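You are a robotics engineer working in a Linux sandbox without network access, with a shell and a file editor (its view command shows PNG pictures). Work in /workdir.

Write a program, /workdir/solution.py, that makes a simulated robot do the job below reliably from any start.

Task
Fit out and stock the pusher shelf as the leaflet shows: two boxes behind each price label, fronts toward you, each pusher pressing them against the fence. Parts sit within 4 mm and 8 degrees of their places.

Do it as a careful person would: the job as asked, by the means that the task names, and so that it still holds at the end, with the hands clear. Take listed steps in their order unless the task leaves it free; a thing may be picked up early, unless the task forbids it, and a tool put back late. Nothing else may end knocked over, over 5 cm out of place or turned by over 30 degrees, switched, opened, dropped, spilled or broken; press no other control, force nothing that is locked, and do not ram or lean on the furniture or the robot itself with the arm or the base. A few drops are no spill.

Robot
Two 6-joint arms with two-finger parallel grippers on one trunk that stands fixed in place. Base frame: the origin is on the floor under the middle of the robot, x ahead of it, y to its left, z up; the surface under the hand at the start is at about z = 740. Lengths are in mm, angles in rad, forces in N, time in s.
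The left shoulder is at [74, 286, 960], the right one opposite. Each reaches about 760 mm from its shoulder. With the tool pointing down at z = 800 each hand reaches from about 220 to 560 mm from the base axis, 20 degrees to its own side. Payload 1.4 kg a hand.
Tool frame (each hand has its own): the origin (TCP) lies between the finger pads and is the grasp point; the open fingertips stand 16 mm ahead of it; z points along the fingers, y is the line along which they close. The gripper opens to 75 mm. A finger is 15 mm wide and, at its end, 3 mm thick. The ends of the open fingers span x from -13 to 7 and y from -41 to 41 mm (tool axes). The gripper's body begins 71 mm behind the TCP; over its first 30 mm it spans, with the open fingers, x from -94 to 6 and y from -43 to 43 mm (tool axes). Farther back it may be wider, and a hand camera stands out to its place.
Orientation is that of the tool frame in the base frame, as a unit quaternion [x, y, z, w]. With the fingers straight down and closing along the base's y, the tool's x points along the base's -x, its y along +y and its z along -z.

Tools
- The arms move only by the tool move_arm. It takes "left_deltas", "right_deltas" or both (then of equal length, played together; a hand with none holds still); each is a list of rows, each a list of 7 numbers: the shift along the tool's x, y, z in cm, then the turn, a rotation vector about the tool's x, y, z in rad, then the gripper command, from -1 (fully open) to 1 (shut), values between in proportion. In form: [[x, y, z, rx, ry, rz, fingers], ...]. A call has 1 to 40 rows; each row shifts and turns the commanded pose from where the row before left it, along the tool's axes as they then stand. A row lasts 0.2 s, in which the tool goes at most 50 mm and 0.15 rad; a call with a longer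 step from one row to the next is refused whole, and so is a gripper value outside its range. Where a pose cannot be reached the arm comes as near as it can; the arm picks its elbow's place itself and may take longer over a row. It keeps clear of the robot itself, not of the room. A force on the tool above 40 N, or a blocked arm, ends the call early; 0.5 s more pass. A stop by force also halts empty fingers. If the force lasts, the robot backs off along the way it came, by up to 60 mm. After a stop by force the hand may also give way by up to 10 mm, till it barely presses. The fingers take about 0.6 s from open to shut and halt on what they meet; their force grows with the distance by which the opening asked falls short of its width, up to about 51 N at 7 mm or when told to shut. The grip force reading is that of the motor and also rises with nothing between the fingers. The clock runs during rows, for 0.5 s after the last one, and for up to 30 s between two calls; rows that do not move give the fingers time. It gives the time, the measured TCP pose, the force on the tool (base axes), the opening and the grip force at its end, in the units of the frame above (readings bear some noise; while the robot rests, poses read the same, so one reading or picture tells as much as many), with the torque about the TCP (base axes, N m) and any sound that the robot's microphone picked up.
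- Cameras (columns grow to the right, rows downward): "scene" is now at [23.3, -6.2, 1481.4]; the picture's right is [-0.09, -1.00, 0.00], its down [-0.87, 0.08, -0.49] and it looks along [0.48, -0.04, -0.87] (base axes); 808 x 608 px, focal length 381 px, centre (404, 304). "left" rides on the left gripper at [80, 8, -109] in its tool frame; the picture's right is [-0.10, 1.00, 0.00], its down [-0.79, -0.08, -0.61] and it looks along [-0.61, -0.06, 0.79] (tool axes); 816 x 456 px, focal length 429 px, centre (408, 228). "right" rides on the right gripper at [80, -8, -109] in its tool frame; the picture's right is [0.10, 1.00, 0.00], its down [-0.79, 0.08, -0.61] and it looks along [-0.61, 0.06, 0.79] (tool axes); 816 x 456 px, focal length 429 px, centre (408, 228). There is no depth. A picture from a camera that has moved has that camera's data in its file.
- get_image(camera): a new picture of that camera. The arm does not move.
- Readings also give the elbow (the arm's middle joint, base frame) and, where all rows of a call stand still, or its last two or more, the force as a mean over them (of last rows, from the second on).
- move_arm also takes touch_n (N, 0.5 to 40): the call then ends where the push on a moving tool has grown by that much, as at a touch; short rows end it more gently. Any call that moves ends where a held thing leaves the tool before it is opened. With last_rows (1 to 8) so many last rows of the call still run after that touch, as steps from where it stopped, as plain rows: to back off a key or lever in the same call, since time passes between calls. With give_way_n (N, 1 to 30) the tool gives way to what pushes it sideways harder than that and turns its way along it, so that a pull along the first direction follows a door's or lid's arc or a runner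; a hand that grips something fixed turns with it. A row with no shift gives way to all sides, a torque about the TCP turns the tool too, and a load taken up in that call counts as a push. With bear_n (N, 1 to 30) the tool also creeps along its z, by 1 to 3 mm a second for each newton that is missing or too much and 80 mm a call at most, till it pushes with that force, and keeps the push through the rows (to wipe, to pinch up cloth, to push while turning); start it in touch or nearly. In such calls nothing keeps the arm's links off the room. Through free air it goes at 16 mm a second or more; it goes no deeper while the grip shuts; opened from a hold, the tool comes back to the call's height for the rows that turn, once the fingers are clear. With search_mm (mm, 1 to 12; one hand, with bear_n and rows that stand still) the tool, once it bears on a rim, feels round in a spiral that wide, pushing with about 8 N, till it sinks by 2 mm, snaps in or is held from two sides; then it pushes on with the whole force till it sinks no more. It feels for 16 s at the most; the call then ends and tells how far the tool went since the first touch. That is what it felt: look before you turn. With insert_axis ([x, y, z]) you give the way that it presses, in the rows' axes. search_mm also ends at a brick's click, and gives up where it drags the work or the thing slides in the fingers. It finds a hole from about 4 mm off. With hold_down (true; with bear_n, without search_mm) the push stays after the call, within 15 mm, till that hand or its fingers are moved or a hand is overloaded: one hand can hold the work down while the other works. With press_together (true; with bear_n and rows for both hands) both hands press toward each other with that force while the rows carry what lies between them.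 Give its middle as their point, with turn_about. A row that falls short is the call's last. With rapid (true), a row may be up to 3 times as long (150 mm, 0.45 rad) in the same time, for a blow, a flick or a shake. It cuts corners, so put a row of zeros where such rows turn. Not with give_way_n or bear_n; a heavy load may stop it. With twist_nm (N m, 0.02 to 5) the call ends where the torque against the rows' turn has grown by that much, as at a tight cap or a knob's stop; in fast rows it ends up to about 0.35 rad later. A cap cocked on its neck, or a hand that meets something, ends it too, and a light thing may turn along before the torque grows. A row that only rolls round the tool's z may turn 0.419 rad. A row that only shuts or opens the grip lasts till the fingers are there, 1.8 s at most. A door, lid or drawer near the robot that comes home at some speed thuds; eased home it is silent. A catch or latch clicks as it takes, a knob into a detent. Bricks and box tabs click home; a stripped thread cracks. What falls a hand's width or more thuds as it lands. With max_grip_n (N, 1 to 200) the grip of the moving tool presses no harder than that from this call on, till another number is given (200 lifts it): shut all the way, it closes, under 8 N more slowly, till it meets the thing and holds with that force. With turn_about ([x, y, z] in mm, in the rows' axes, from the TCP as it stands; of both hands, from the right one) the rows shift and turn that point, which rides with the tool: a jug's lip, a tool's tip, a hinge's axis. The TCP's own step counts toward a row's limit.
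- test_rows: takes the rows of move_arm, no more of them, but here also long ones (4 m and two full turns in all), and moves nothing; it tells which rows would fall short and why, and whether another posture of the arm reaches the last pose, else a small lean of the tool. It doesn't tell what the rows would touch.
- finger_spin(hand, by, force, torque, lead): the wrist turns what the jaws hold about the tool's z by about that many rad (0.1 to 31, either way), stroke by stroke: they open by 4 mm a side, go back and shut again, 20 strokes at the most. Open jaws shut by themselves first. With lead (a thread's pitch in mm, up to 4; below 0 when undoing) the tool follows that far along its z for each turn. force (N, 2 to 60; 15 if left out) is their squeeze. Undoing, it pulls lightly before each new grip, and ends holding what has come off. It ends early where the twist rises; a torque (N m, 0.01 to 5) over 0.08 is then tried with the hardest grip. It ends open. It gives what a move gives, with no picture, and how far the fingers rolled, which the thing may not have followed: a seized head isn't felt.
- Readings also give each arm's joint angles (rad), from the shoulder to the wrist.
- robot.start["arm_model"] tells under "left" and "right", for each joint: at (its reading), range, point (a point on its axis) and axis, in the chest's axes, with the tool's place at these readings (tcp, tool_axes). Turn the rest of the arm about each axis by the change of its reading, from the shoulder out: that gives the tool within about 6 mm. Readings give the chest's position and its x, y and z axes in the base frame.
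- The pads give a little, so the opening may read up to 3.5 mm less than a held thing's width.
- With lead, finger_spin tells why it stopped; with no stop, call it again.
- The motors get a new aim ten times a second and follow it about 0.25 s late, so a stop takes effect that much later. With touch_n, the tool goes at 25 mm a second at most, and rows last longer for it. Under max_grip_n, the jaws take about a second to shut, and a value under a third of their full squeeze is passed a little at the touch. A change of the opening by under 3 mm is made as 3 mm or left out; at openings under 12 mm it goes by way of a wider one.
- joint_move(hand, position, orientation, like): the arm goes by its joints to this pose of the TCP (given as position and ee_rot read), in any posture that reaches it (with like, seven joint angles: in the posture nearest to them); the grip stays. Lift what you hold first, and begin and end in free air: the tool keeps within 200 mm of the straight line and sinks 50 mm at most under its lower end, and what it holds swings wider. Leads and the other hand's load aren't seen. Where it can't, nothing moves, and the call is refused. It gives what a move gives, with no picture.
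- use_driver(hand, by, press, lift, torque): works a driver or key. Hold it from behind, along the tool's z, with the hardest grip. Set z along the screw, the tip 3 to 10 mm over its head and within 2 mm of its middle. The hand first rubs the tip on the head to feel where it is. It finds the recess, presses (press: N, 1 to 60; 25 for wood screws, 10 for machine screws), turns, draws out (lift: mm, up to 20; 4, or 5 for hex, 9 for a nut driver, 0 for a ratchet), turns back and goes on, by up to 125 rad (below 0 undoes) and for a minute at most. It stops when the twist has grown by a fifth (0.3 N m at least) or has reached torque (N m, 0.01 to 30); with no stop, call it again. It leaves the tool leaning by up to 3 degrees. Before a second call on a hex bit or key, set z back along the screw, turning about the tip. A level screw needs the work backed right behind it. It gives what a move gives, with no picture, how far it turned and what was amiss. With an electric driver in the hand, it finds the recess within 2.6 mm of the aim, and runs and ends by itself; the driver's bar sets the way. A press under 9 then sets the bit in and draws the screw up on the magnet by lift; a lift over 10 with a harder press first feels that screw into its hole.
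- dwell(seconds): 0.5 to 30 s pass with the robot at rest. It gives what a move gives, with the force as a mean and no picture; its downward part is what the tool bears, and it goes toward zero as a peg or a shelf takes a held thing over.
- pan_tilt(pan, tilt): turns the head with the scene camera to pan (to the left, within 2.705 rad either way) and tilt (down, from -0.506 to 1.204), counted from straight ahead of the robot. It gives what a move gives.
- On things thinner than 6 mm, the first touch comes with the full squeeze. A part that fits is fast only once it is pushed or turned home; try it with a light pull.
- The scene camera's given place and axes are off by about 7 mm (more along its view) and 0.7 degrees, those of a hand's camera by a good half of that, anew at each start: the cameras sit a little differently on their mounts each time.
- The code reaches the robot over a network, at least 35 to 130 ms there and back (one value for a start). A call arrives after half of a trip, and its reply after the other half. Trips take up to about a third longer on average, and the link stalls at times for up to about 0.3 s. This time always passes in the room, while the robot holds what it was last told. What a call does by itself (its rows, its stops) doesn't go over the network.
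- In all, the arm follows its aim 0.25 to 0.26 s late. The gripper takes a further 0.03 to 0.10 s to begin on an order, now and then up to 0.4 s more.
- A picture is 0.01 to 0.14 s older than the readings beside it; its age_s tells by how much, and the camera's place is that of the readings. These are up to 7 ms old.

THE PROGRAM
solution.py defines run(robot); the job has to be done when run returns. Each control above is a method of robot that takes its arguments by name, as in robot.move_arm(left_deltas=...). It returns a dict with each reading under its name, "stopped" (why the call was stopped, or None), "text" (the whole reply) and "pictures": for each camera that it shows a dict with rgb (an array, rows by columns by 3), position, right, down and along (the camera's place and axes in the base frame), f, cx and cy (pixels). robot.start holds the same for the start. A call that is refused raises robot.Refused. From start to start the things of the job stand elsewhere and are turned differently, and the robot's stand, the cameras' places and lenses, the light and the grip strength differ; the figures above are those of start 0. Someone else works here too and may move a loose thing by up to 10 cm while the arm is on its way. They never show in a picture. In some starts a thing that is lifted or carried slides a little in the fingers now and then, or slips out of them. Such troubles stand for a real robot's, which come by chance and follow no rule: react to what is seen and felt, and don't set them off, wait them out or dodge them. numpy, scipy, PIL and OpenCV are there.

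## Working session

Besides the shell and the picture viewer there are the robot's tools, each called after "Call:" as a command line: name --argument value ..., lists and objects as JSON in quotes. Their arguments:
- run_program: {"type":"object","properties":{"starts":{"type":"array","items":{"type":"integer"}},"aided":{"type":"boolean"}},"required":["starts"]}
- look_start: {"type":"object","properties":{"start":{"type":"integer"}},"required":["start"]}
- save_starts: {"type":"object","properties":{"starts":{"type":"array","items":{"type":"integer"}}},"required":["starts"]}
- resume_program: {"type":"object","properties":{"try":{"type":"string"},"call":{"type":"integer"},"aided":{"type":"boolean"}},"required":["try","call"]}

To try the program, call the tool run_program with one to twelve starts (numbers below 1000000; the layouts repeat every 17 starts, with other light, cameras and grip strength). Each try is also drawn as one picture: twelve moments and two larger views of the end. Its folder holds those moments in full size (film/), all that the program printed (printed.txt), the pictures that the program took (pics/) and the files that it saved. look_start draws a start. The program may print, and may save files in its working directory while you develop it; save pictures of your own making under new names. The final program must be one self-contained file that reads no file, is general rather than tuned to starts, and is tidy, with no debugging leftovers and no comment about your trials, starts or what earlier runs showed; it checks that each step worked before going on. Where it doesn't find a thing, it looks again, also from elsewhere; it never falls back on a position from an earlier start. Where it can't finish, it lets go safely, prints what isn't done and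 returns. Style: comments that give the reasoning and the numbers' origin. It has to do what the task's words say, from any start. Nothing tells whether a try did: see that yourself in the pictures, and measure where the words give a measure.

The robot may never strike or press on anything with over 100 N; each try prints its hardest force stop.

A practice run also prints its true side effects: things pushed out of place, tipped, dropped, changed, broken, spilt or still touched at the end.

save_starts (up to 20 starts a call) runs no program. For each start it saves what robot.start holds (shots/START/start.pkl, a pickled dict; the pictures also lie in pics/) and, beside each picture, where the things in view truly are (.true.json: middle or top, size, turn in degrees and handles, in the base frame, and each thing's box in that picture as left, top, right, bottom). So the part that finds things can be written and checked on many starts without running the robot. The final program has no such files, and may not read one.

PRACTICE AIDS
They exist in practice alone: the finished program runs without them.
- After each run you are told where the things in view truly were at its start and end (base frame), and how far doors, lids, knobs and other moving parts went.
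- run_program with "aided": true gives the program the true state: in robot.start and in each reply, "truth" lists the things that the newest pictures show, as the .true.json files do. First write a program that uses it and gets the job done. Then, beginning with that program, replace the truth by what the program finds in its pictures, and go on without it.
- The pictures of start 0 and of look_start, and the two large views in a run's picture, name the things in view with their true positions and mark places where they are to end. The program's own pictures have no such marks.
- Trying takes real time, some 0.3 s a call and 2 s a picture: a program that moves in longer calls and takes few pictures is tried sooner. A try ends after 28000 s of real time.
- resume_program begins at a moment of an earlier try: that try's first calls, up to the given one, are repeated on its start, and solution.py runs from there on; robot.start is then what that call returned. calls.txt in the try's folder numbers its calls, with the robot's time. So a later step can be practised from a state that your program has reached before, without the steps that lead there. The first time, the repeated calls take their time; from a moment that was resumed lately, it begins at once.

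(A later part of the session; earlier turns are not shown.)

```bash
cd /workdir; cat src/c_vision.py src/d_arm.py
```

```text
# ------------------------------------------------------------------ matching edges in pictures

class View:
    """A picture, its camera's pose T with covariance C, and a mask of what the robot hides."""

    def __init__(self, picture):
        self.rgb = picture["rgb"]
        self.image = cv2.GaussianBlur(self.rgb.astype(np.float32), (0, 0), 0.6)
        self.f, self.centre = picture["f"], np.array([picture["cx"], picture["cy"]]) - 0.5
        u, _, v = np.linalg.svd(np.array([picture[k] for k in ("right", "down", "along")]).T)
        self.given = pose(picture["position"], u @ v)
        self.T, self.C = self.given, spread(6, 0.6)
        self.size = np.array(self.rgb.shape[1::-1])
        self.hidden = np.zeros(self.rgb.shape[:2], bool)

    def halved(self):
        half = copy.copy(self)
        half.image = cv2.resize(self.image, None, fx=0.5, fy=0.5, interpolation=cv2.INTER_AREA)
        half.f, half.centre, half.size = self.f / 2, self.centre / 2 - 0.25, self.size // 2
        half.hidden = self.hidden[::2, ::2].copy()
        return half

    def pixels(self, points):
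        P = put(inv(self.T), points)
        return self.centre + self.f * P[..., :2] / np.maximum(P[..., 2:], 1)

    def rays(self, uv):
        return np.c_[(uv - self.centre) / self.f, np.ones(len(uv))] @ self.T[:3, :3].T

    def on_level(self, uv, z):
        rays = self.rays(uv)
        return self.T[:3, 3] + rays * ((z - self.T[2, 3]) / np.minimum(rays[:, 2:], -1e-3))

    def shows(self, uv):
        ok = (uv > 4).all(-1) & (uv < self.size - 5).all(-1)
        ok[ok] = ~self.hidden[uv[ok][:, 1].astype(int), uv[ok][:, 0].astype(int)]
        return ok

    def colours(self, uv):
        flat = uv.reshape(-1, 2).astype(np.float32)
        grid = np.resize(flat, (len(flat) // 1024 + 1, 1024, 2))   # remap limits its map's sides
        found = cv2.remap(self.image, grid, None, cv2.INTER_CUBIC, borderMode=cv2.BORDER_REPLICATE)
        return found.reshape(-1, 3)[:len(flat)].reshape(uv.shape[:-1] + (3,))

    def cover(self, solids, margin=0):
        """Mask of the pixels that convex solids (corners in base axes) cover."""
        mask = np.zeros(self.hidden.shape, np.uint8)
        for corners in solids:
            P = put(inv(self.T), corners)
            front, back = P[P[:, 2] >= 8], P[P[:, 2] < 8]
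            if len(front):
                share = (front[:, None, 2:] - 8) / (front[:, None, 2:] - back[:, 2:])
                P = np.vstack([front, (front[:, None] + share * (back - front[:, None])).reshape(-1, 3)])
                uv = self.centre + self.f * P[:, :2] / P[:, 2:]
                cv2.fillConvexPoly(mask, cv2.convexHull(uv.round().astype(np.int32)), 1)
        return cv2.dilate(mask, np.ones((2 * margin + 1,) * 2)) > 0

    def cast(self, uv, things):
        """Depth, surface normal and surface number of what each pixel shows."""
        rays = self.rays(uv)
        depth, normal, surface = np.full(len(uv), 1e5), np.zeros((len(uv), 3)), np.full(len(uv), -1)
        for k, thing in enumerate(things):
            R = thing.T[:3, :3]
            d, face = thing.shape.hit((self.T[:3, 3] - thing.T[:3, 3]) @ R, rays @ R)
            m = d < depth
            depth[m], normal[m] = d[m], thing.shape.planes[face[m], :3] @ R.T
            surface[m] = 2 * k + thing.shape.tint[face[m]]
        return depth, normal, surface

    def edges(self, thing, things, gap=6):
        """Points on the visible edges of a thing: edge number, place in the thing's axes,
        pixel, and the edge's normal in the picture (pointing outward on the outline)."""
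        A, B = (thing.shape.corners[thing.shape.edges[:, k]] for k in (0, 1))
        M = inv(self.T) @ thing.T
        scale = self.f / np.maximum(put(M, (A + B) / 2)[:, 2], 100)
        count = np.clip(np.linalg.norm(B - A, axis=1) * scale / gap + 0.5, 0, 200).astype(int)
        edge = np.repeat(np.arange(len(count)), count)
        share = (np.arange(len(edge)) - np.repeat(np.cumsum(count) - count, count) + 0.5) / count[edge]
        X = A[edge] + (B - A)[edge] * share[:, None]
        P, along = put(M, X), (B - A)[edge] @ M[:3, :3].T
        z = np.maximum(P[:, 2:], 1)
        uv = self.centre + self.f * P[:, :2] / z
        tangent = along[:, :2] - P[:, :2] / z * along[:, 2:]
        length = np.linalg.norm(tangent, axis=1, keepdims=True) + 1e-9
        n = tangent[:, ::-1] * [-1, 1] / length
        ok = (z[:, 0] > 30) & self.shows(uv) & ((length * self.f / z)[:, 0] > 4)
        edge, X, z, uv, n = edge[ok], X[ok], z[ok, 0], uv[ok], n[ok]
        # An edge shows where the rays just beside it meet different surfaces, one of them at it.
        (d1, n1, s1), (d2, n2, s2) = (self.cast(uv + k * n, things) for k in (-0.03, 0.03))
        ok = np.abs(np.minimum(d1, d2) - z) < 0.6 + 0.002 * z
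        ok &= (s1 != s2) | ((n1 * n2).sum(1) < 0.95) | (np.abs(d1 - d2) > 4)
        n = n * np.where(d1 > d2, -1, 1)[:, None]
        twins = np.unique(np.c_[uv[ok] / 2, 2 * n[ok] ** 2].round(), axis=0, return_index=True)[1]
        ok = np.nonzero(ok)[0][np.sort(twins)]
        return edge[ok], X[ok], uv[ok], n[ok], np.abs(d1 - d2)[ok] > 1e4

    def steps(self, uv, n, reach):
        """Brightness steps along each normal: their offsets, and strengths from 0 to 1."""
        k = np.arange(-reach - 1.5, reach + 1.6, 0.5)
        line = uv[:, None] + k[:, None] * n[:, None]
        beside = (n[:, ::-1] * [1, -1])[:, None]
        profile = sum(self.colours(line + a * beside) for a in (-3, -1.5, 0, 1.5, 3)) / 5
        slope = np.sqrt(((profile[:, 2:] - profile[:, :-2]) ** 2).mean(2))
        a, b, c = slope[:, :-2], slope[:, 1:-1], slope[:, 2:]
        peak = (b > a) & (b >= c) & (b > 1.5)       # grain alone gives steps of about 1
        offset = k[2:-2] + 0.25 * peak * (a - c) / np.minimum(a - 2 * b + c, -1e-6)
        return offset, peak * b / (b + 5)

    def edge_field(self, blur):
        """Per pixel, the doubled direction of the brightness slope, saturating with its size."""
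        root = np.sqrt(np.maximum(self.image, 0))
        gx, gy = (cv2.Sobel(root, cv2.CV_32F, *order) / 8 for order in ((1, 0), (0, 1)))
        xx, yy, xy = ((a * b).mean(2) for a, b in ((gx, gx), (gy, gy), (gx, gy)))
        field = np.dstack([xx - yy, 2 * xy]) / (xx + yy + 0.2 ** 2)[..., None]
        field[self.hidden] = 0
        return cv2.GaussianBlur(field, (0, 0), blur)


def doubled(n):
    return np.stack([n[..., 0] ** 2 - n[..., 1] ** 2, 2 * n[..., 0] * n[..., 1]], -1)


def fit(view, used, things, widths=(4, 2.5, 1.5, 1, 0.7), outline_only=False, expected={}):
    """Move the camera and the loose things among `used`, as far as their covariances allow, until
    their edges lie on the picture's. Each round looks for steps within a narrower width (pixels).
    Updates poses and covariances; returns for each thing how well its edges match (0 to 1) and
    how many points of them show. `expected` holds poses to stay near, if not those to start from."""
    free = [view] + [t for t in used if t.C is not None]
    starts, size = [expected.get(b, b.T) for b in free], 6 * len(free)
    prior = np.zeros((size, size))
    for k, b in enumerate(free):
        prior[6 * k:6 * k + 6, 6 * k:6 * k + 6] = np.linalg.inv(b.C + spread(1e-3, 1e-4))
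    for width in widths:
        parts = []
        for k, thing in enumerate(used):
            edge, X, uv, n, outline = view.edges(thing, things)
            if outline_only:
                edge, X, uv, n = edge[outline], X[outline], uv[outline], n[outline]
            M = inv(view.T) @ thing.T
            P = put(M, X)
            slope = view.f / P[:, 2:] * np.c_[n, -(n * P[:, :2]).sum(1) / P[:, 2]]
            J = np.zeros((len(X), size))
            J[:, :6] = -np.c_[slope, np.cross(P, slope)]
            if thing.C is not None:
                at, own = 6 * free.index(thing), slope @ M[:3, :3]
                J[:, at:at + 6] = np.c_[own, np.cross(X, own)]
            # Points on one edge share their errors, so a long edge counts less than its points.
            parts.append((J, uv, n, 1 / (2 + np.bincount(edge)[edge] / 10), np.full(len(X), k)))
        J, uv, n, trust, owner = (np.concatenate(column) for column in zip(*parts))
        offset, strength = view.steps(uv, n, int(2 * width + 2))
        moved = np.concatenate([untwist(inv(T) @ b.T) for T, b in zip(starts, free)])
        x, each = np.zeros(size), np.arange(len(J))
        for _ in range(5):
            match = strength * np.exp(-0.5 * ((offset - (J @ x)[:, None]) / width) ** 2)
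            best = match.argmax(1)
            weighted = J.T * (match[each, best] * trust / width ** 2)
            H = weighted @ J + prior
            x = np.linalg.solve(H, weighted @ offset[each, best] - prior @ moved)
        for k, b in enumerate(free):
            b.T = b.T @ twist(x[6 * k:6 * k + 6])
    C = np.linalg.inv(H)
    for k, b in enumerate(free):
        b.C = C[6 * k:6 * k + 6, 6 * k:6 * k + 6]
    counts = np.bincount(owner, minlength=len(used))
    return np.bincount(owner, match[each, best], len(used)) / np.maximum(counts, 1), counts


def aim_camera(view, used, things, reach, rolls, tries=5):
    """Fit a camera whose pose is too uncertain for `fit` alone: slide the expected edges over the
    picture by up to `reach` pixels at several rolls, and refine the best few places."""
    found = [view.edges(t, things, 12) for t in used]
    X = np.vstack([put(t.T, f[1]) for t, f in zip(used, found)])
    direction = doubled(np.vstack([f[3] for f in found]))
    if len(X) < 10:
        return 0.0
    T0, C0, pad = view.T, view.C, reach + 80
    field = np.pad(view.edge_field(2.5), ((pad, pad), (pad, pad), (0, 0)))
    depth, places = np.median(put(inv(T0), X)[:, 2]), []
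    for roll in rolls:
        view.T = T0 @ turn(2, roll * DEG)
        at = view.pixels(X).round().astype(int).clip(-70, view.size + 70) + pad
        score = sum(field[v - reach:v + reach + 1:3, u - reach:u + reach + 1:3] @ d
                    for (u, v), d in zip(at, direction)).astype(np.float32)
        for j, i in np.argwhere(score == cv2.dilate(score, np.ones((3, 3)))):
            du, dv = (3 * i - reach) / view.f, (3 * j - reach) / view.f
            # The camera is off both in place and in direction; let each explain a part.
            step = np.r_[-0.3 * depth * du, -0.3 * depth * dv, 0, 0.65 * dv, -0.65 * du, 0]
            places.append((score[j, i], view.T @ twist(step)))
    results = []
    for _, T in sorted(places, key=lambda p: -p[0])[:tries]:
        view.T, view.C = T, C0
        match, counts = fit(view, used, things, (5, 3, 2, 1.2, 0.7))
        results.append((match @ counts / max(counts.sum(), len(X)), view.T))
    match, view.T = max(results, key=lambda r: r[0])
    view.C = C0
    return match


def locate(view, thing, things, mm, degrees, tries=3):
    """Find a thing near its pose, within so many mm and degrees on the level: score a grid of
    poses, and fit the best few. The camera stays. Returns the match and the number of points."""
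    T0, camera = thing.T, (view.T, view.C)
    _, X, _, n, _ = view.edges(thing, things, 8)
    if len(X) < 8:
        return 0.0, 0
    pixel = np.median(put(inv(view.T) @ T0, X)[:, 2]) / view.f
    step = max(2 * pixel, mm / 9)
    shifts = np.arange(-mm, mm + 0.1, step)
    angles = np.linspace(-degrees, degrees, 2 * int(degrees * DEG * thing.shape.high[0] / step) + 3) * DEG
    grid = np.meshgrid(shifts, shifts, angles, indexing="ij")
    poses = pose(T0[:3, 3]) @ standing(*grid, 0) @ pose(R=T0[:3, :3])
    uv = view.pixels(put_all(poses, X))
    u, v = np.moveaxis(uv.round().astype(int).clip(0, view.size - 1), -1, 0)
    score = (view.edge_field(0.6 * step / pixel)[v, u] * doubled(n)).sum(-1).mean(-1)
    score -= 0.02 * (grid[0] ** 2 + grid[1] ** 2) / mm ** 2
    peaks = np.flatnonzero(score == maximum_filter(score, 3))
    results = []
    for k in peaks[np.argsort(-score.flat[peaks])[:tries]]:
        thing.T, thing.C = poses.reshape(-1, 4, 4)[k], spread((mm / 2, mm / 2, 0), (0, 0, degrees / 2))
        view.T, view.C = camera
        match, counts = fit(view, [thing], things, (2.5, 1.5, 1, 0.7), expected={thing: T0})
        results.append((match[0] * min(1, counts[0] * 6 / (len(X) * 8)), counts[0], thing.T))
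    view.T, view.C = camera
    match, count, thing.T = max(results, key=lambda r: r[0])
    return match, count


# ------------------------------------------------------------------ the arms

class Trouble(Exception):
    """A step went wrong in a way that a fresh look and another try may mend."""


def check(condition, trouble):
    if not condition:
        raise Trouble(trouble)


class Arm:
    """One arm, steered by its true poses. Its errors are learnt with a Kalman filter: the seat of
    its base (6 numbers), joint offsets (6), sag per torque (6) and the camera's seat (6)."""

    SAG = np.array([0, 0.06, 0.12, 1.0, 1.0, 0]) * DEG          # usual values, per N m
    SCATTER = spread(0.5, 0.15)                                 # what the model leaves unexplained
    DRIFT = np.diag(np.r_[[0.4] * 3, np.zeros(6), [0.1 * DEG] * 3, np.zeros(12)] ** 2)   # with each swing

    def __init__(self, robot, name):
        self.robot, self.name, self.side = robot, name, SIDE[name]
        self.held, self.grip, self.load = None, None, 0.0       # thing, its pose in the tool, kg
        self.mishaps = collections.Counter()                    # per grip, so that retries vary
        self.strain = np.zeros(6)                               # by how much moves have fallen short
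        self.forget()
        self.take(robot.start)
        self.fingers = -1.0
        self.mount = inv(self.read) @ View(robot.start["pictures"][name]).given

    def forget(self):
        """Start from the errors that the robot's description leads one to expect."""
        self.calibrated = False
        self.x = np.r_[np.zeros(12), self.SAG, np.zeros(6)]
        self.P = np.diag(np.r_[[12] * 3, [0.7 * DEG] * 3, np.array([1, 1, 1, 3, 3, 3]) * DEG,
                               0.7 * self.SAG + 1e-5, 3, 3, 5, [0.3 * DEG] * 3] ** 2)

    def take(self, reply):
        """Note the readings. The joint angles tell the tool's turn more finely than ee_rot."""
        angles = np.delete(reply[self.name + "_joint angles"], 2)
        self.read = pose(reply[self.name + "_position"], links(self.side, angles)[3][:3, :3])
        self.q = solve_joints(self.side, self.read)
        self.opening = reply[self.name + "_gripper_width"]
        self.force = np.array(reply[self.name + "_contact_force"])
        self.text, self.stopped = reply["text"], reply["stopped"]

    def base(self, x):
        seat = shift(60, 300 * self.side, 900)
        return seat @ twist(x[:6]) @ inv(seat)

    def joint_errors(self, q, x):
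        return x[6:12] + x[12:18] * gravity_torques(self.side, q, self.load)

    def true_links(self, q, x=None):
        x = self.x if x is None else x
        return [self.base(x) @ T for T in links(self.side, q + self.joint_errors(q, x))]

    @property
    def T(self):
        """The tool's true pose."""
        return self.true_links(self.q)[3]

    @property
    def camera_seat(self):
        return self.mount @ twist(self.x[18:])

    def joints_for(self, T):
        """The readings at which the tool is truly at T."""
        q = solve_joints(self.side, inv(self.base(self.x)) @ T)
        return q - self.joint_errors(q - self.x[6:12], self.x)

    def room(self, T):
        return joint_room(self.joints_for(T))

    def solids(self):
        """Rough hulls of the whole arm, for masking it in pictures."""
        *joints, tool = self.true_links(self.q)
        ball = block(*[(-48, 48)] * 3)
        balls = [put(T, ball) for T in joints + [tool @ shift(*-TCP)]]
        return ([np.vstack(balls[k:k + 2]) for k in range(3)]
                + [put(tool, s) for s in hand_solids(self.opening)])

    # ---- learning

    def camera_model(self, q):
        """The camera's true pose at these readings, and its slopes by the error numbers."""
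        def camera(x):
            return self.true_links(q, x)[3] @ self.mount @ twist(x[18:])
        T = camera(self.x)
        return T, np.array([untwist(inv(T) @ camera(self.x + d)) for d in 1e-5 * np.eye(24)]).T * 1e5

    def look(self):
        """A hand picture, placed by what is known of the arm."""
        view = View(self.robot.get_image(camera=self.name)["pictures"][self.name])
        view.q = solve_joints(self.side, view.given @ inv(self.mount))
        view.T, slopes = self.camera_model(view.q)
        view.C = slopes @ self.P @ slopes.T + self.SCATTER
        view.expected = view.T, view.C
        tool = view.T @ inv(self.camera_seat)
        view.hidden = view.cover([put(tool, s) for s in hand_solids(self.opening)[:8]], 4)
        return view

    def learn(self, view):
        """Take over what a fit against the shelf has told about the camera's pose."""
        T0, C0 = view.expected
        gain = self.P @ self.camera_model(view.q)[1].T @ np.linalg.inv(C0)
        self.x = self.x + gain @ untwist(inv(T0) @ view.T)
        self.P = self.P - gain @ (C0 - view.C) @ gain.T

    def find_fingers(self):
        """Learn the camera's seat from the fingers' outline. Returns how well that matched."""
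        view = self.look()
        view.hidden[:] = False
        view.hidden[335:] = True                # below this row the slides join the outline
        # The fingers are the darkest thing in sight; clipping the rest removes its edges.
        view.T = self.camera_seat
        inside = view.cover(finger_solids(self.opening)) & ~view.hidden
        view.image = np.minimum(view.image, 1.7 * np.percentile(view.image[inside], 60))
        fingers = Thing("fingers", pose(), shape=Shape(finger_solids(self.opening)))
        T0, view.C = view.T, self.P[18:, 18:].copy()
        C0 = view.C
        for widths in ((20, 14, 10, 7, 5, 3), (2, 1.2, 0.7)):
            # Wide rounds only bring the outline near; the covariance must not hold them back.
            view.C = C0 * (25 if widths[0] > 2 else 1)
            match = fit(view, [fingers], [fingers], widths, outline_only=True)[0][0]
        if match > 0.45:
            C = view.C + spread(0.2, 0.05)
            gain = self.P[:, 18:] @ np.linalg.inv(C0)
            self.x = self.x + gain @ untwist(inv(T0) @ view.T)
            self.P = self.P - gain @ (C0 - C) @ gain.T
        return match

    def seen_slide(self, view):
        """By how much the held thing seems to have moved since it was taken, in the tool's axes."""
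        shape = Shape([put(self.first_grip, solid) for solid in self.held.shape.solids])
        down, camera, results = -self.T[2, :3], (view.T, view.C), []
        for sunk, pitch in itertools.product((0, 8, 16), (-8, 0, 8)):
            view.T, view.C = self.camera_seat, spread(0.15, 0.1)
            thing = Thing("held", pose(sunk * down) @ turn(1, pitch * DEG), spread((7, 0.3, 9), (0.3, 7, 0.3)), shape)
            match = fit(view, [thing], [thing], (3, 2, 1.2, 0.7), expected={thing: pose()})[0][0]
            results.append((match - 0.002 * np.abs(untwist(thing.T) / [1, 1, 1, DEG, DEG, DEG]).sum(), thing.T))
        view.T, view.C = camera
        return max(results, key=lambda r: r[0])[1]

    def check_grip(self, view):
        """Follow a slide of the held thing. It is seen almost edge on, which biases the fit,
        so it is compared with the fit made as it was taken; about 1 degree of scatter remains."""
        slide = untwist(self.seen_slide(view) @ inv(self.bias)) * [1, 0, 1, 0, 1, 0]
        seen, corners = twist(slide) @ self.first_grip, self.held.shape.corners
        moved = np.linalg.norm(put(seen, corners) - put(self.grip, corners), axis=1).max()
        note("   slide", slide[[0, 2]], slide[4] / DEG, moved)
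        if moved > 2 + 0.06 * self.held.shape.high[0]:
            self.grip = seen
        self.held.T = self.T @ self.grip

    # ---- moving

    def rows_through(self, readings, step):
        """Rows that lead from the first reading through the others, at most `step` mm each."""
        rows, (at, *readings) = [], readings
        for T in readings:
            v = untwist(inv(at) @ T)
            n = int(max(np.linalg.norm(v[:3]) / step, np.linalg.norm(v[3:]) / 0.14)) + 1
            for k in range(n):
                along = twist(v * k / n)[:3, :3].T @ v[:3]
                rows.append([*(along / n / 10), *(v[3:] / n), self.fingers])
            at = T
        return rows

    def play(self, rows, **options):
        rows = [[float(number) for number in row] for row in rows]
        for k in range(0, len(rows), 40):
            self.take(self.robot.move_arm(**{self.name + "_deltas": rows[k:k + 40]}, **options))
            if thing := self.held:
                thing.T = self.T @ self.grip
                if self.opening < 0.5 * self.width - 0.4:
                    self.held, self.load = None, 0.0
                    thing.T = standing(*thing.T[:2, 3], yaw_of(thing.T))
                    thing.home, thing.inspected = None, False
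                    raise Trouble(f"the {thing.kind} has slipped out of the fingers")
            if self.stopped:
                break
        return self.stopped

    def still(self, count=1):
        return [[0, 0, 0, 0, 0, 0, self.fingers]] * count

    def move(self, *poses, step=30, **options):
        """Straight moves through true poses. Returns why it stopped early, or None."""
        q = self.joints_for(np.array(poses))
        check(joint_room(q).min() > -0.02, "the way leads out of reach")
        readings = [self.read, *links(self.side, q)[3]]
        stopped = self.play(self.rows_through(readings, step), **options)
        self.strain = np.zeros(6) if stopped else self.strain + untwist(inv(self.read) @ readings[-1])
        return stopped

    def relax(self):
        """Take back what the moves since the last `settle` have fallen short by, so that the tool
        no longer presses on what stopped it."""
        self.play(self.rows_through([self.read, self.read @ twist(-self.strain)], 10))
        self.strain = np.zeros(6)

    def swing(self, *postures):
        """Move evenly in the joints, which stays within their ranges. The arm trails its aim by a
        quarter of a second, so it waits two rows at each corner lest it cut it."""
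        readings, q = [self.read], self.q
        self.P = self.P + self.DRIFT
        for goal in postures:
            between = q + (goal - q) * np.linspace(0, 1, 60)[:, None]
            T = links(self.side, between)[3]
            steps = [untwist(d) for d in inv(T[:-1]) @ T[1:]]
            rows = sum(max(np.linalg.norm(v[:3]) / 42, np.linalg.norm(v[3:]) / 0.125) for v in steps)
            n = int(rows) + 1
            readings += list(links(self.side, q + (goal - q) * np.r_[1:n + 1, n, n][:, None] / n)[3])
            q = goal
        return self.play(self.rows_through(readings[:-2], 49)) or self.rest()

    def rest(self):
        """Wait until the tool stands still: after a swing the joints may still be catching up."""
        for _ in range(6):
            before = self.read
            if self.play(self.still()) or np.abs(self.read - before).max() < 0.5:
                break
            note("   RESTING", np.abs(self.read - before).max())
        return self.stopped

    def miss(self, T):
        """How far the tool is from T: mm and degrees."""
        v = untwist(inv(self.T) @ T)
        return np.linalg.norm(v[:3]), np.linalg.norm(v[3:]) / DEG

    def settle(self, T, mm=0.7, degrees=0.3, tries=4):
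        """Friction leaves the tool short of its command; add the rest until it is there."""
        for _ in range(tries):
            if np.all(np.less(self.miss(T), (mm, degrees))) or self.move(T):
                break
        self.strain = np.zeros(6)

    def open_to(self, width, **options):
        self.fingers = float(np.clip(1 - width / 37.5, -1, 1))
        return self.play(self.still(2), **options)
```

```bash
cd /workdir; cat src/f_finding.py; cat dev/log.py dev/data.py
```

```text
# ------------------------------------------------------------------ finding things

KIT = {"strip": 1, "rose": 2, "tea": 2, "plaster": 2, "fence": 1, "divider": 4}    # plainest first
FOUND = 0.38                                    # real things rate 0.42 to 0.8, clutter up to 0.36
UNMOVED = 0.1                                   # bonus of the place at which a thing was before

# Logarithms of red and of blue over green, measured against the table's colour.
TINTS = {"grey": (0, 0), "shelf": (-0.055, 0.08), "fence": (-0.07, 0.02), "pusher": (0.66, -0.9),
         "rose": (0.19, 0.1), "tea": (-0.155, -0.21), "plaster": (-0.13, 0.17), "strip": (-0.7, -0.88)}


def tint(rgb):
    log = np.log(np.maximum(rgb, 3))
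    return log[..., [0, 2]] - log[..., 1:2]


@functools.cache
def edge_samples(kind):
    """Points on a shape's edges, with the edge's direction and the normals of the two faces that
    meet there. Short edges get more than their share, since they tell where a long thing ends."""
    rows = []
    for solid in SHAPES[kind].solids:
        part = Shape([solid])
        for a, b in part.corners[part.edges]:
            faces = part.planes[np.abs(part.planes @ np.c_[np.r_[a, 1], np.r_[b, 1]]).max(1) < 1e-3, :3]
            count = int(np.sqrt(np.linalg.norm(b - a)) / 1.6)
            rows += [(a + (b - a) * (k + 0.5) / count, b - a, *faces[:2]) for k in range(count)]
    return tuple(np.array(column, np.float32) for column in zip(*rows))


class Finder:
    """Searches a picture, of about 2 mm a pixel, for things that stand on the table."""

    def __init__(self, view):
        self.view, self.field = view, view.edge_field(0.8)
        view.hidden[[0, -1]] = view.hidden[:, [0, -1]] = True   # stands for all outside the picture
        self.grid = np.indices(view.size).T.reshape(-1, 2)
        x, y, _ = view.on_level(self.grid, TABLE).T
        ahead = (np.abs(x - 480) < 220) & (np.abs(y) < 500) & ~view.hidden.ravel()     # mostly table
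        tints = tint(cv2.GaussianBlur(view.image, (0, 0), 0.8))
        tints -= np.median(tints.reshape(-1, 2)[ahead], 0)
        nearest = np.argmin([((tints - np.float32(t)) ** 2).sum(-1) for t in TINTS.values()], 0)
        self.tinted = {kind: (nearest == k) & ~view.hidden for k, kind in enumerate(TINTS)}
        self.tinted["divider"] = self.tinted["leaflet"] = nearest <= 2

    def lookup(self, image, uv):
        u, v = np.moveaxis((uv + 0.5).astype(int).clip(0, self.view.size - 1), -1, 0)
        return image[v, u]

    def colour_share(self, kind, poses, taken):
        """How much of a thing has its colour at each pose. Dividers are as grey as the table; for
        them the table beside the foot is looked at too, which rules out the table's edge and legs."""
        across, up = {"fence": ([0], [0.6]), "divider": ([-2.5, 0, 2.5], [0, 1])}.get(kind, ([-0.6, 0.6], [1]))
        points = block(np.linspace(-0.9, 0.9, 7), across, up) * SHAPES[kind].high
        uv = self.view.pixels(put_all(poses, points))
        shown = ~self.lookup(self.view.hidden, uv)
        right = self.lookup(self.tinted[kind] | (taken & (kind == "divider")), uv)
        return (right & shown).sum(1) / np.maximum(shown.sum(1), 0.7 * len(points))

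    def edge_share(self, kind, poses, taken):
        """How well a thing's edges show at each pose, leaving out the pixels already taken."""
        X, along, *faces = edge_samples(kind)
        M = (inv(self.view.T) @ poses).astype(np.float32)
        P, along = put_all(M, X), along @ np.swapaxes(M[:, :3, :3], 1, 2)
        eye = inv(M)[:, :3, 3]
        facing = np.maximum(*(eye @ n.T - (n * X).sum(1) for n in faces)) > 0
        flat = P[..., :2] / np.maximum(P[..., 2:], 1)
        uv, tangent = self.view.centre + self.view.f * flat, along[..., :2] - flat * along[..., 2:]
        strength = -(self.lookup(self.field, uv) * doubled(tangent)).sum(-1) / ((tangent ** 2).sum(-1) + 1)
        counted = facing & ~self.lookup(taken, uv)
        return (strength * counted).sum(1) / np.maximum(counted.sum(1), 0.7 * facing.sum(1))

    def proposals(self, kind, taken, inside):
        """Poses at which an edge in the picture is the middle of one of the thing's top edges."""
        shape = SHAPES[kind]
        near = cv2.dilate(self.tinted[kind].astype(np.uint8), np.ones((5, 5))) > 0
        at = self.grid[((np.linalg.norm(self.field, axis=2) > 0.3) & near & ~taken).ravel()]
        angle = np.arctan2(*self.lookup(self.field, at).T[::-1]) / 2
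        a, b = (self.view.on_level(at + k * np.c_[-np.sin(angle), np.cos(angle)], TABLE + shape.high[2])
                for k in (0, 1))
        lines = standing(a[:, 0], a[:, 1], np.arctan2(*(b - a).T[1::-1]) % np.pi - np.pi)[inside(a)]
        sides = shape.corners[shape.corners[:, 2] == shape.high[2], 1]
        offsets = (sides.min(), sides.max()) if np.ptp(sides) > 5 else [sides.mean()]
        return np.vstack([lines @ turn(2, k * 3.5 / shape.high[0]) @ shift(y=-offset)
                          for k in range(-3, 4) for offset in offsets])

    def rate(self, thing, known, taken):
        """Fit a thing to the picture, and rate it by its edges and its colour."""
        view, camera = self.view, (self.view.T, self.view.C)
        thing.C, view.C = spread((6, 3, 0), (0, 0, 3)), spread(0.3, 0.05)
        match = fit(view, [thing], known + [thing], (2, 1.2, 0.7))[0][0]
        view.T, view.C = camera
        edges, colour = (share(thing.kind, thing.T[None], taken)[0] for share in (self.edge_share, self.colour_share))
        return np.sqrt(max(match * edges * colour, 0))

    def search(self, kind, known, inside, earlier=()):
        """The rating of the best place for one more thing of this kind, and the thing there.
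        `inside` tells at which points it may stand. One of the `earlier` things may come back,
        with a bonus for being where it was."""
        view, tips = self.view, np.outer([-1, 1], [SHAPES[kind].high[0], 0, 0])
        taken = view.hidden | view.cover(solids_of(known), 1)
        poses = self.proposals(kind, taken, inside)
        colours = self.colour_share(kind, poses, taken)
        poses, colours = poses[colours > 0.4], colours[colours > 0.4]
        scores = colours ** 2 * np.concatenate([self.edge_share(kind, part, taken)
                                                for part in np.array_split(poses, len(poses) // 3000 + 1)])
        found = [(self.rate(Thing(kind, old.T), known, taken) + UNMOVED, old) for old in earlier]
        for _ in range(min(len(poses), 6)):
            thing = Thing(kind, poses[scores.argmax()])
            scores[np.abs(put_all(poses, tips) - put(thing.T, tips)).max((1, 2)) < 9] = -1
            found.append((self.rate(thing, known, taken), thing))
        return max(found, key=lambda rated: rated[0], default=(0.0, None))

    def shelf(self):
        """The shelf, from its three orange pushers, or None. A wooden floor has their colour too."""
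        _, _, stats, centres = cv2.connectedComponentsWithStats(
            cv2.morphologyEx(self.tinted["pusher"].astype(np.uint8), cv2.MORPH_OPEN, np.ones((5, 5))))
        points = self.view.on_level(centres[1:][np.argsort(-stats[1:, cv2.CC_STAT_AREA])], TABLE + 58)
        points = points[(np.abs(points[:, :2] - [480, 0]) < [230, 450]).all(1)][:12]
        ys = np.array(list(LANES.values()))
        for left, middle, right in itertools.permutations(points, 3):
            T = standing(*middle[:2], np.arctan2(*(left - right)[1::-1]) - np.pi / 2) @ shift(-PUSHER_X, -ys[1])
            if np.abs(put(T, block([PUSHER_X], ys, [58])) - [left, middle, right]).max() < 12:
                shelf = Thing("shelf", T)
                if locate(self.view, shelf, [shelf], 12, 3)[0] > 0.45:
                    return Thing("shelf", shelf.T)
        return None

    def pusher_travel(self, rest):
        """How far back a pusher stands from its pose at rest, or None if it is hidden. Seen from
        the front, the top of its plate is the last orange along its track."""
        travels = np.arange(-10, PUSHER_LOCK + 20)
        tops = put_all(rest @ shift(travels), block([0], (-10, 0, 10), [SHAPES["pusher"].high[2]]))
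        orange = self.lookup(self.tinted["pusher"], self.view.pixels(tops)).mean(1) > 0.5
        return float(np.clip(travels[orange].max() - 3, 0, PUSHER_LOCK)) if orange.sum() > 1 else None


def facing(view, thing, things):
    """1 if the thing's front is where its pose has it, -1 if opposite, 0 if this picture can't tell."""
    def shown(points):
        points = put(thing.T, points)
        uv = view.pixels(points)
        seen = view.shows(uv) & (view.cast(uv, things)[0] > put(inv(view.T), points)[:, 2] - 2)
        return view.colours(uv), seen

    if thing.kind == "strip":
        # Three white labels lie on its green front, one before each lane. They fade at a glancing angle.
        eye = put(inv(thing.T), view.T[:3, 3])
        side = np.sign(eye[1])
        x = side * (np.array(list(LANES.values()))[:, None] + np.linspace(-16, 16, 9)).ravel()
        (label, a), (green, b) = (shown(block(x + d, [side * thing.shape.high[1]], (10, 14, 18))) for d in (0, side * 50))
        if abs(eye[1]) < 0.3 * np.linalg.norm(eye) or (a & b).sum() < 20:
            return 0
        whiter = (tint(label) - tint(green))[a & b, 1].mean()
        return -side if whiter > 0.3 else side if whiter < 0.1 else 0
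    # The name on a box's lid is printed 3.5 mm behind the middle, in letters 7 to 10 mm high.
    x = np.linspace(-0.65, 0.65, 40) * thing.shape.high[0]
    (back, a), (front, b) = (shown(block(x, s * np.arange(2.5, 8), [thing.shape.high[2]])) for s in (1, -1))
    if (a & b).sum() < 60:
        return 0
    darker = np.log(front[a & b].mean() / back[a & b].mean())
    return np.sign(darker) if abs(darker) > 0.06 else 0


def seating(view, thing, things, rim):
    """1 if a part sits in the seat that its pose gives, -1 if an end is still up on the rim (the
    pose then follows it), 0 if this picture can't tell."""
    seat, camera, results = thing.T, (view.T, view.C), []
    for a, b in itertools.product((0, rim), repeat=2):
        view.T, view.C = camera
        thing.T = seat @ shift(z=(a + b) / 2) @ turn(1, (a - b) / (2 * thing.shape.high[0]))
        thing.C = spread((2, 0.7, 0.7), (1, 0.2, 0.3))
        match, count = fit(view, [thing], things, (2, 1.2, 0.7))
        results.append((match[0] * (count[0] > 60), thing.T))
    view.T, view.C = camera
    seated, raised = results[0], max(results[1:], key=lambda r: r[0])
    note("   seating", np.array([r[0] for r in results]))
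    sure = abs(seated[0] - raised[0]) > 0.08 and max(seated[0], raised[0]) > 0.45
    thing.T = raised[1] if sure and raised[0] > seated[0] else seat
    return np.sign(seated[0] - raised[0]) * sure


class World:
    """What is known of the things on the table."""

    def __init__(self, finder):
        self.shelf = finder.shelf()
        check(self.shelf, "the shelf is not in sight")
        self.pushers, self.parts = {lane: Thing("pusher", self.pusher_at(lane, 0)) for lane in LANES}, []
        rating, self.leaflet = finder.search("leaflet", [self.shelf], lambda p: self.within(p, 250, 550, 300))
        check(rating > FOUND, "the leaflet is not in sight")
        self.ground = put(self.shelf.T, self.shelf.shape.corners)[:, :2]    # points known to lie on the table

    @property
    def things(self):
        return [self.shelf, self.leaflet, *self.pushers.values(), *self.parts]

    def solids(self, without=None):
        return STAND + solids_of(t for t in self.things if t is not without)

    def within(self, points, near, far, aside):
        x, y, _ = put(inv(self.shelf.T), points).T
        return (near < x) & (x < far) & (np.abs(y) < aside)

    def travel(self, lane):
        """How far a lane's pusher stands back from its rest."""
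        return (inv(self.shelf.T) @ self.pushers[lane].T)[0, 3] - PUSHER_X

    def pusher_at(self, lane, travel):
        return self.shelf.T @ shift(PUSHER_X + travel, LANES[lane])

    def boxes_in(self, lane):
        """The boxes that stand in a lane, from the back to the front."""
        return sorted((t for t in self.parts if t.home and t.kind == lane), key=lambda t: -t.T[0, 3])

    def close_up(self, lane):
        """Move a lane's boxes as far forward as its pusher must have pushed them."""
        limit = PUSHER_X + self.travel(lane) + SHAPES["pusher"].low[0]
        for box in self.boxes_in(lane):
            x, y = (inv(self.shelf.T) @ box.T)[:2, 3]
            if x > limit - box.shape.high[1]:
                x = limit - box.shape.high[1]
                box.T = self.shelf.T @ standing(x, y, -np.pi / 2, DECK)
            limit = x - box.shape.high[1]

    def missing(self):
        return list((collections.Counter(KIT) - collections.Counter(t.kind for t in self.parts)).elements())

    def refine(self, view, used, wanted=None, reach=9):
        """Fit the camera and these things together, the wanted one after a search within `reach`.
        Returns each thing's match and number of points."""
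        before = {t: t.T for t in used}
        if wanted:
            locate(view, wanted, self.things, reach, reach / 2.5)
            before[wanted] = wanted.T if reach > 9 else before[wanted]
        for t in used:
            t.C = (None if t is self.shelf else spread((1.5, 0.3, 0), 0) if t.kind == "pusher" else
                   spread(1, (1.5, 0.3, 0.5)) if t.home else
                   spread((4, 4, 0), (0, 0, 2)) / (9 if t.inspected and t is not wanted else 1))
        found = dict(zip(used, zip(*fit(view, used, self.things, expected=before))))
        for t, (match, count) in found.items():
            if t.kind == "pusher" or match < 0.4 or count < 30:
                t.T = before[t]
        return found

    def find_missing(self, finder, earlier=()):
        """Search a picture for the parts that are not accounted for."""
        for kind in self.missing():
            rating, thing = finder.search(kind, self.things, lambda p: self.within(p, -260, 320, 640),
                                          [t for t in earlier if t.kind == kind and t not in self.parts])
            note("   found", kind, rating, thing in earlier)
            if rating > FOUND:
                self.parts.append(thing)

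    def check_front(self, view, thing):
        """Turn a thing's pose round if its print shows it to be wrong. Returns what `facing` does."""
        sign = facing(view, thing, self.things) if thing.kind in PRINTED else 1
        if sign < 0:
            thing.T = thing.T @ turn(2, np.pi)
        return sign

    def survey(self, finder):
        """Bring everything up to date from a picture of the head camera."""
        earlier, self.parts = [t for t in self.parts if not t.home], [t for t in self.parts if t.home]
        aim_camera(finder.view, [self.shelf, self.leaflet], self.things + earlier, 12, [0], 2)
        for lane, pusher in self.pushers.items():
            travel = finder.pusher_travel(self.pusher_at(lane, 0))
            if travel is not None:
                pusher.T = self.pusher_at(lane, PUSHER_LOCK if travel > PUSHER_LOCK - 8 else travel * (travel > 8))
            self.close_up(lane)
        self.find_missing(finder, earlier)
        self.refine(finder.view, self.things)
        # What this picture doesn't show is still in the way until a closer look says otherwise.
        for thing in earlier:
            if thing not in self.parts and thing.kind in self.missing():
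                thing.inspected = False
                self.parts.append(thing)

    def note_ground(self, thing):
        ground = np.vstack([self.ground, put(thing.T, thing.shape.corners)[:, :2]])
        self.ground = ground[ConvexHull(ground).vertices]

# ---- logging for practice runs
LOG = open("log.txt", "w", buffering=1)
LOOKS = open("looks.pkl", "wb")
def note(*a):
    if a[0] == "   bias": SPY.bias_pic = SPY.pics
    if a[0] == "   found" and a[2] > 0.5: return
    print(f"[{SPY.calls} {SPY.clock:.0f}]", *[np.round(x, 2) if isinstance(x, (float, np.ndarray)) else x for x in a], file=LOG)

class Spy:
    """Counts calls and keeps the last truth."""
    def __init__(s, robot):
        s.robot, s.start, s.Refused = robot, robot.start, robot.Refused
        s.pics = s.bias_pic = 0
        s.calls, s.clock, s.truth, s.frame = 0, 0, robot.start.get("truth"), None
    def __getattr__(s, name):
        def call(**k):
            r = getattr(s.robot, name)(**k)
            s.calls += 1; s.clock = r.get("clock", s.clock)
            if name == "get_image": s.truth = r.get("truth"); s.pics += 1
            said = [l for l in r["text"].split("\n") if l and not l.startswith(("left_", "right_", "chest", "head", "clock", "left joints", "right joints"))]
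            if name != "get_image" and (said or r["stopped"]): note("   SAID", r["stopped"], said)
            return r
        return call

def true_of(thing, beyond=0):
    c = [t for t in SPY.truth or [] if KINDS.get(t["name"]) == thing.kind]
    if not c: return None
    T = SPY.frame @ thing.T
    mid = put(T, (thing.shape.low + thing.shape.high) / 2)
    t = min(c, key=lambda t: np.linalg.norm(np.array(t["centre"]) - mid))
    yaw = t["yaw"] + (90 if thing.kind == "divider" else 0) - yaw_of(T) / DEG
    yaw = (yaw + 180) % 360 - 180 if thing.kind in PRINTED and thing.inspected else (yaw + 90) % 180 - 90
    tilt = np.degrees(np.arccos(min(1, T[2, 2]))); d = (np.array(t['centre']) - mid) @ T[:3, :3]
    if max(np.abs(d).max(), abs(yaw)) < beyond: return None
    return f"true-est {d.round(1)} dyaw {yaw:.1f} tilt {t['tilt']} (est {tilt:.0f})"

def keep(view, world, flip):
    Image.fromarray(overlay(view, world.things, k=1, flip=flip)).save(f"o{SPY.calls:04d}.jpg", quality=88)

_sight = Worker.sight
def sight(self, arm, wanted=None, reach=9):
    x0 = arm.T
    w = self.world; before = [(t.kind, t.T, t.home, t.inspected) for t in w.things]; state = {k: v for k, v in arm.__dict__.items() if k not in ("robot", "held", "mishaps")}
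    view = _sight(self, arm, wanted, reach)
    pickle.dump(dict(call=SPY.calls, pic=SPY.pics, before=before, after=[t.T for t in w.things], arm=state, T=view.T, C=view.C, truth=SPY.truth, frame=SPY.frame, reach=reach, bias_pic=SPY.bias_pic,
                     wanted=w.things.index(wanted) if wanted else None, held=w.things.index(arm.held) if arm.held else None), LOOKS); LOOKS.flush()
    t = wanted or arm.held
    note("  look", arm.name[0], " ".join(f"{k.kind[:2]}{m:.2f}/{c}" for k, (m, c) in view.found.items() if c > 15), "corr", tw(inv(x0) @ arm.T), true_of(t) if t else "", f"w={arm.opening}")
    keep(view, self.world, True)
    return view
Worker.sight = sight

_survey = Job.survey
def survey(self):
    view = _survey(self)
    w = self.world
    if SPY.truth:
        if SPY.frame is None:
            # rigid map from my world frame to the true one, from the parts
            A = np.array([t.T[:2, 3] for t in w.parts]); tr = true_things(SPY.truth)
            B = np.array([min((u for u in tr if u.kind == t.kind), key=lambda u: np.linalg.norm(u.T[:2, 3] - t.T[:2, 3])).T[:2, 3] for t in w.parts])
            a, b = A - A.mean(0), B - B.mean(0); yaw = np.arctan2((a[:, 0] * b[:, 1] - a[:, 1] * b[:, 0]).sum(), (a * b).sum())
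            S = shift(*B.mean(0)) @ turn(2, yaw) @ shift(*-A.mean(0)) @ w.shelf.T
            S = standing(round((S[0, 3] - 6) / 50) * 50 + 6, round(S[1, 3] / 50) * 50, 0)
            SPY.frame = S @ inv(w.shelf.T); note("shelf", show(w.shelf.T), show(S))
        for t in SPY.truth:
            if t.get("tilt", 0) > 3 and t["name"] != "leaflet": note("TILTED", t)
        for t in w.parts:
            s = true_of(t, 4)
            if s: note("  OFF", t.kind, t.home, s)
    note("survey: pushers", [round(w.travel(k), 1) for k in LANES], "missing", w.missing())
    keep(view, w, False)
    return view
Job.survey = survey

_run = run
def run(robot):
    global SPY
    SPY = Spy(robot); t0 = time.time()
    try:
        _run(SPY)
    finally:
        print("real", round(time.time() - t0), "cpu", round(time.process_time()), "calls", SPY.calls)

_work_note = note
def dump(job, name):
    w = job.world
    d = dict(arms=[{k: v for k, v in a.__dict__.items() if k not in ("robot", "held", "mishaps")} for a in job.arms],
             shelf=w.shelf.T, leaflet=w.leaflet.T, pushers={k: p.T for k, p in w.pushers.items()}, ground=w.ground,
             parts=[(t.kind, t.T, t.home, t.inspected) for t in w.parts], frame=SPY.frame)
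    pickle.dump(d, open(name, "wb"))
_survey2 = Job.survey
def survey2(self):
    view = _survey2(self)
    dump(self, f"s{SPY.calls:04d}.pkl")
    return view
Job.survey = survey2
import sys,pickle,glob,json,re
sys.path.insert(0,'/workdir/dev')
exec(open('/workdir/dev/lib.py').read()+open('/workdir/dev/dbg.py').read())
from layouts import *
from mont import mont
SH={0:(456,-50),1:(506,100),2:(406,50),3:(456,-50),4:(456,0),5:(506,50),6:(456,-100),7:(506,0),8:(406,-50),9:(406,0),10:(506,-100),11:(506,50),12:(406,0),13:(356,-50),14:(456,100),15:(406,50),16:(506,0)}
def note(*a): pass
def picture(path):
    d=json.load(open(path[:-4]+'.json')); d['rgb']=np.array(Image.open(path).convert('RGB')); return d
def sets():
    for d in sorted(glob.glob('/workdir/runs/*')):
        if int(d.split('/')[-1][:3])<12: continue
        f=sorted(glob.glob(d+'/pics/*_scene.png'))
        if len(f)>1:
            s=int(d.split('start')[1]); yield s,d,picture(f[1])
def truth_world(s):
    tr=layout(s%17); shelf=Thing('shelf',standing(*SH[s%17],0))
    return shelf,[Thing('pusher',shelf.T@shift(PUSHER_X,y)) for y in LANES.values()],true_things(tr)
def load_world(path):
    d=pickle.load(open(path,'rb')); w=World.__new__(World)
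    w.shelf,w.leaflet,w.ground=Thing('shelf',d['shelf']),Thing('leaflet',d['leaflet']),d['ground']
    w.pushers={k:Thing('pusher',T) for k,T in d['pushers'].items()}; w.parts=[]
    for kind,T,home,fk in d['parts']:
        t=Thing(kind,T); t.home,t.inspected=home,fk; w.parts.append(t)
    return w,d
def surveys(run):
    """(call, state file, picture file) of each survey of a run"""
    return [(int(s[-8:-4]),s,p) for s,p in zip(sorted(glob.glob(run+'/s0*.pkl')),sorted(glob.glob(run+'/pics/*_scene.png'))[1:])]

class Replay:
    def __init__(s,n): s.start=FakeRobot(n).start; s.pic=None
    def get_image(s,camera): return {'pictures':{camera:s.pic}}
def load_arms(d,n):
    r=Replay(n%17); arms=[Arm(r,k) for k in SIDE]
    for a,st in zip(arms,d['arms']): a.__dict__.update({k:v for k,v in st.items() if k!='mishaps'})
    return r,arms
```

```bash
cd /workdir; head -30 runs/021_start42/log.txt | cut -c1-260; echo; head -30 runs/021_start56/log.txt | cut -c1-260; ls runs/021_start56 | head -40 | tr '\n' ' '
```

```text
[6 8] shelf [428.7 -52.2 740.    0.   -0.   -0.2] [406. -50. 740.   0.   0.   0.]
[6 8]   OFF rose None true-est [ 0.4 -5.1  0. ] dyaw 0.2 tilt 0 (est 0)
[6 8]   OFF tea None true-est [ 6.1 -1.8  0. ] dyaw 1.6 tilt 0 (est 0)
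[6 8]   OFF plaster None true-est [ 6.1 -4.9  0. ] dyaw 0.3 tilt 0 (est 0)
[6 8]   OFF divider None true-est [ 5.3 -1.4  0. ] dyaw 0.9 tilt 0 (est 0)
[6 8]   OFF divider None true-est [-8.7  1.9  0. ] dyaw 0.2 tilt 0 (est 0)
[6 8]   OFF divider None true-est [ 4.7 -0.8  0. ] dyaw 0.8 tilt 0 (est 0)
[6 8]   OFF divider None true-est [-4.  -0.5 -0. ] dyaw 1.0 tilt 0 (est 0)
[6 8] survey: pushers [np.float64(-0.0), np.float64(-0.0), np.float64(-0.0)] missing []
[10 24]    fingers 0.64
[11 24]   look l sh0.58/1113 pu0.55/129 pu0.61/57 st0.28/206 fe0.27/342 di0.64/23 di0.69/29 corr [-12.25  23.36   7.5    0.39   0.44  -0.49]  w=75.0
[14 34]   look l sh0.63/646 pu0.53/128 st0.67/87 ro0.56/83 ro0.53/77 te0.41/38 te0.62/34 fe0.46/169 corr [ 3.63 -1.02 -0.84 -0.78 -0.55 -0.28]  w=75.0
[17 42]   look l sh0.62/943 pu0.52/134 pu0.46/102 pu0.51/138 st0.73/90 ro0.58/122 ro0.71/81 te0.50/134 pl0.56/42 fe0.45/197 di0.69/170 corr [ 2.32 -0.12  1.37  0.45 -0.25 -0.03]  w=75.0
[20 50]   look l sh0.61/815 pu0.64/87 pu0.60/82 ro0.49/89 ro0.49/22 te0.60/30 te0.51/94 fe0.23/144 corr [ 0.77 -0.89  0.58  0.3  -0.13  0.06]  w=75.0
[23 58]   look l sh0.61/1037 pu0.55/175 pu0.64/93 ro0.55/77 te0.63/71 fe0.44/253 di0.73/84 di0.57/61 di0.83/41 di0.74/31 corr [ 0.59  0.1   0.48  0.03 -0.04 -0.04]  w=75.0
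[27 70]    RESTING 0.5
[29 70]    fingers 0.68
[30 70]   look r sh0.54/1307 pu0.59/139 pu0.54/172 pu0.58/67 ro0.56/22 ro0.64/63 te0.46/138 fe0.37/313 corr [-17.63 -20.87   1.07   0.6    0.97  -1.18]  w=75.0
[32 79]    RESTING 0.8
[34 80]   look r sh0.29/1139 pu0.23/188 pu0.35/63 st0.38/123 fe0.27/272 di0.21/123 di0.36/42 di0.21/33 di0.37/51 corr [0. 0. 0. 0. 0. 0.]  w=75.0
[37 84]   look r sh0.55/812 pu0.40/91 pu0.52/98 st0.67/163 fe0.56/222 di0.68/120 corr [-1.5  -2.86  3.5   0.5  -0.21  0.01]  w=75.0
[39 92]    RESTING 0.5
[41 93]   look r sh0.23/753 pu0.32/96 pu0.30/131 pu0.26/180 st0.42/117 ro0.44/42 ro0.35/53 te0.46/39 te0.31/72 pl0.33/34 fe0.32/310 corr [0. 0. 0. 0. 0. 0.]  w=75.0
[44 96]   look r sh0.36/1044 pu0.59/72 pu0.59/91 pu0.41/171 st0.63/160 ro0.61/29 ro0.62/63 te0.41/78 te0.59/68 pl0.71/37 pl0.65/32 fe0.46/275 corr [ 0.06 -0.87 -0.91 -0.01 -0.67  0.13]  w=75.0
[50 103]    fingers 0.69
[51 103]   look r sh0.57/1207 pu0.55/119 pu0.53/122 pu0.64/61 ro0.53/102 te0.47/65 te0.63/40 pl0.68/46 fe0.58/194 di0.72/72 di0.75/19 corr [-22.86 -14.33   3.45   1.03   0.77  -1.29]  w=75.0
[54 111]   look r sh0.28/763 pu0.31/94 pu0.28/134 pu0.26/180 st0.41/117 ro0.50/40 ro0.34/51 te0.50/34 te0.30/72 pl0.27/31 fe0.31/302 corr [0. 0. 0. 0. 0. 0.]  w=75.0
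[57 119]   look r sh0.28/1145 pu0.29/186 pu0.31/71 st0.44/125 fe0.56/278 di0.24/121 di0.32/40 di0.19/28 di0.41/48 corr [0. 0. 0. 0. 0. 0.]  w=75.0
[59 123]    RESTING 0.9
[61 124]   look r sh0.57/826 pu0.46/88 pu0.57/98 st0.67/163 fe0.57/234 di0.69/119 corr [-1.23 -2.03  3.01  0.37 -0.12 -0.07]  w=75.0

[6 8]    found tea 0.49 False
[6 8]    found divider 0.48 False
[6 8] shelf [511.8  61.  740.   -0.   -0.    0.4] [506.  50. 740.   0.   0.   0.]
[6 8] survey: pushers [np.float64(0.0), np.float64(0.0), np.float64(-0.0)] missing []
[10 25]    fingers 0.6
[11 25]   look l sh0.57/1109 pu0.56/97 pu0.65/67 pu0.61/86 ro0.64/33 te0.59/99 fe0.64/184 di0.61/16 di0.64/77 di0.70/38 di0.64/57 corr [ 2.07 16.24 -0.84 -0.04  0.26 -2.52]  w=75.0
[13 33]    RESTING 0.5
[15 34]   look l sh0.63/658 pu0.51/126 pu0.41/36 st0.69/129 ro0.45/53 te0.60/32 fe0.32/155 corr [ 3.41 -1.08 -0.56 -0.57 -0.68 -0.36]  w=75.0
[17 38]    RESTING 0.5
[19 39]   look l sh0.57/705 pu0.57/106 pu0.60/79 st0.75/95 ro0.56/101 ro0.63/46 te0.45/69 te0.53/68 pl0.53/23 fe0.44/155 corr [ 0.63 -1.41  3.37 -0.41 -0.74  0.28]  w=75.0
[21 46]    RESTING 1.7
[23 47]   look l sh0.60/783 pu0.47/163 pu0.52/128 pu0.53/95 st0.71/105 te0.44/69 fe0.55/238 di0.59/40 di0.69/48 corr [ 1.31  0.03  0.05 -0.03 -0.18 -0.01]  w=75.0
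[26 50]   look l sh0.54/1117 pu0.48/148 pu0.60/127 st0.53/51 te0.56/20 fe0.47/19 di0.63/73 di0.74/43 corr [ 0.55 -0.31 -0.45 -0.02 -0.02 -0.03]  w=75.0
[31 62]    fingers 0.6
[32 62]   look r sh0.54/1154 pu0.49/103 pu0.48/111 pu0.61/103 ro0.49/104 te0.44/67 te0.39/21 pl0.63/42 fe0.50/96 di0.29/138 corr [-11.69   1.07   4.19  -0.19   0.55  -1.63]  w=75.0
[34 70]    RESTING 0.5
[36 71]   look r sh0.31/822 pu0.25/106 pu0.26/139 pu0.26/175 st0.28/113 ro0.26/28 te0.44/67 te0.26/60 fe0.17/265 di0.09/34 corr [0. 0. 0. 0. 0. 0.]  w=75.0
[38 78]    RESTING 1.5
[40 79]   look r sh0.20/1067 pu0.16/155 pu0.23/98 fe0.51/387 di0.19/120 di0.20/114 corr [0. 0. 0. 0. 0. 0.]  w=75.0
[43 87]   look r sh0.34/1056 pu0.27/170 pu0.25/164 ro0.45/128 te0.20/86 pl0.38/24 fe0.29/107 di0.22/119 corr [0. 0. 0. 0. 0. 0.]  w=75.0
[45 92]    RESTING 0.8
[49 97]   look r sh0.47/907 pu0.39/100 pu0.50/72 fe0.36/210 di0.37/18 corr [-0.9   0.22 -0.58  0.47 -0.03  0.32]  w=75.0
[55 105]    fingers 0.65
[56 105]   look r sh0.54/1154 pu0.50/105 pu0.49/113 pu0.60/95 ro0.47/108 te0.17/60 te0.41/31 pl0.66/42 fe0.22/52 di0.29/134 corr [-11.97   0.     4.51  -0.16   0.58  -1.56]  w=75.0
[58 114]    RESTING 1.5
[60 114]   look r sh0.22/819 pu0.23/103 pu0.21/135 pu0.21/172 st0.23/108 ro0.28/30 te0.39/72 te0.23/68 fe0.14/267 di0.07/27 corr [0. 0. 0. 0. 0. 0.]  w=75.0
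[63 122]   look r sh0.28/1044 pu0.19/162 pu0.29/98 fe0.24/302 di0.13/125 di0.25/113 corr [0. 0. 0. 0. 0. 0.]  w=75.0
[66 130]   look r sh0.36/1039 pu0.29/164 pu0.32/164 ro0.33/130 te0.56/17 te0.15/89 pl0.24/19 pl0.40/24 fe0.29/108 di0.23/121 corr [0. 0. 0. 0. 0. 0.]  w=75.0
[71 140]   look r sh0.47/897 pu0.38/99 pu0.50/71 fe0.33/224 di0.29/16 di0.38/18 corr [-0.14 -0.11 -0.3   0.41 -0.02  0.2 ]  w=75.0
[77 148]    fingers 0.62
calls.txt film film.png log.txt looks.pkl o0006.jpg o0011.jpg o0015.jpg o0019.jpg o0023.jpg o0026.jpg o0032.jpg o0036.jpg o0040.jpg o0043.jpg o0049.jpg o0056.jpg o0060.jpg o0063.jpg o0066.jpg o0071.jpg o0078.jpg o0082.jpg o0086.jpg o0090.jpg o0097.jpg o0104.jpg o0107.jpg o0110.jpg o0113.jpg o0118.jpg pics printed.txt s0006.pkl solution.py 
```

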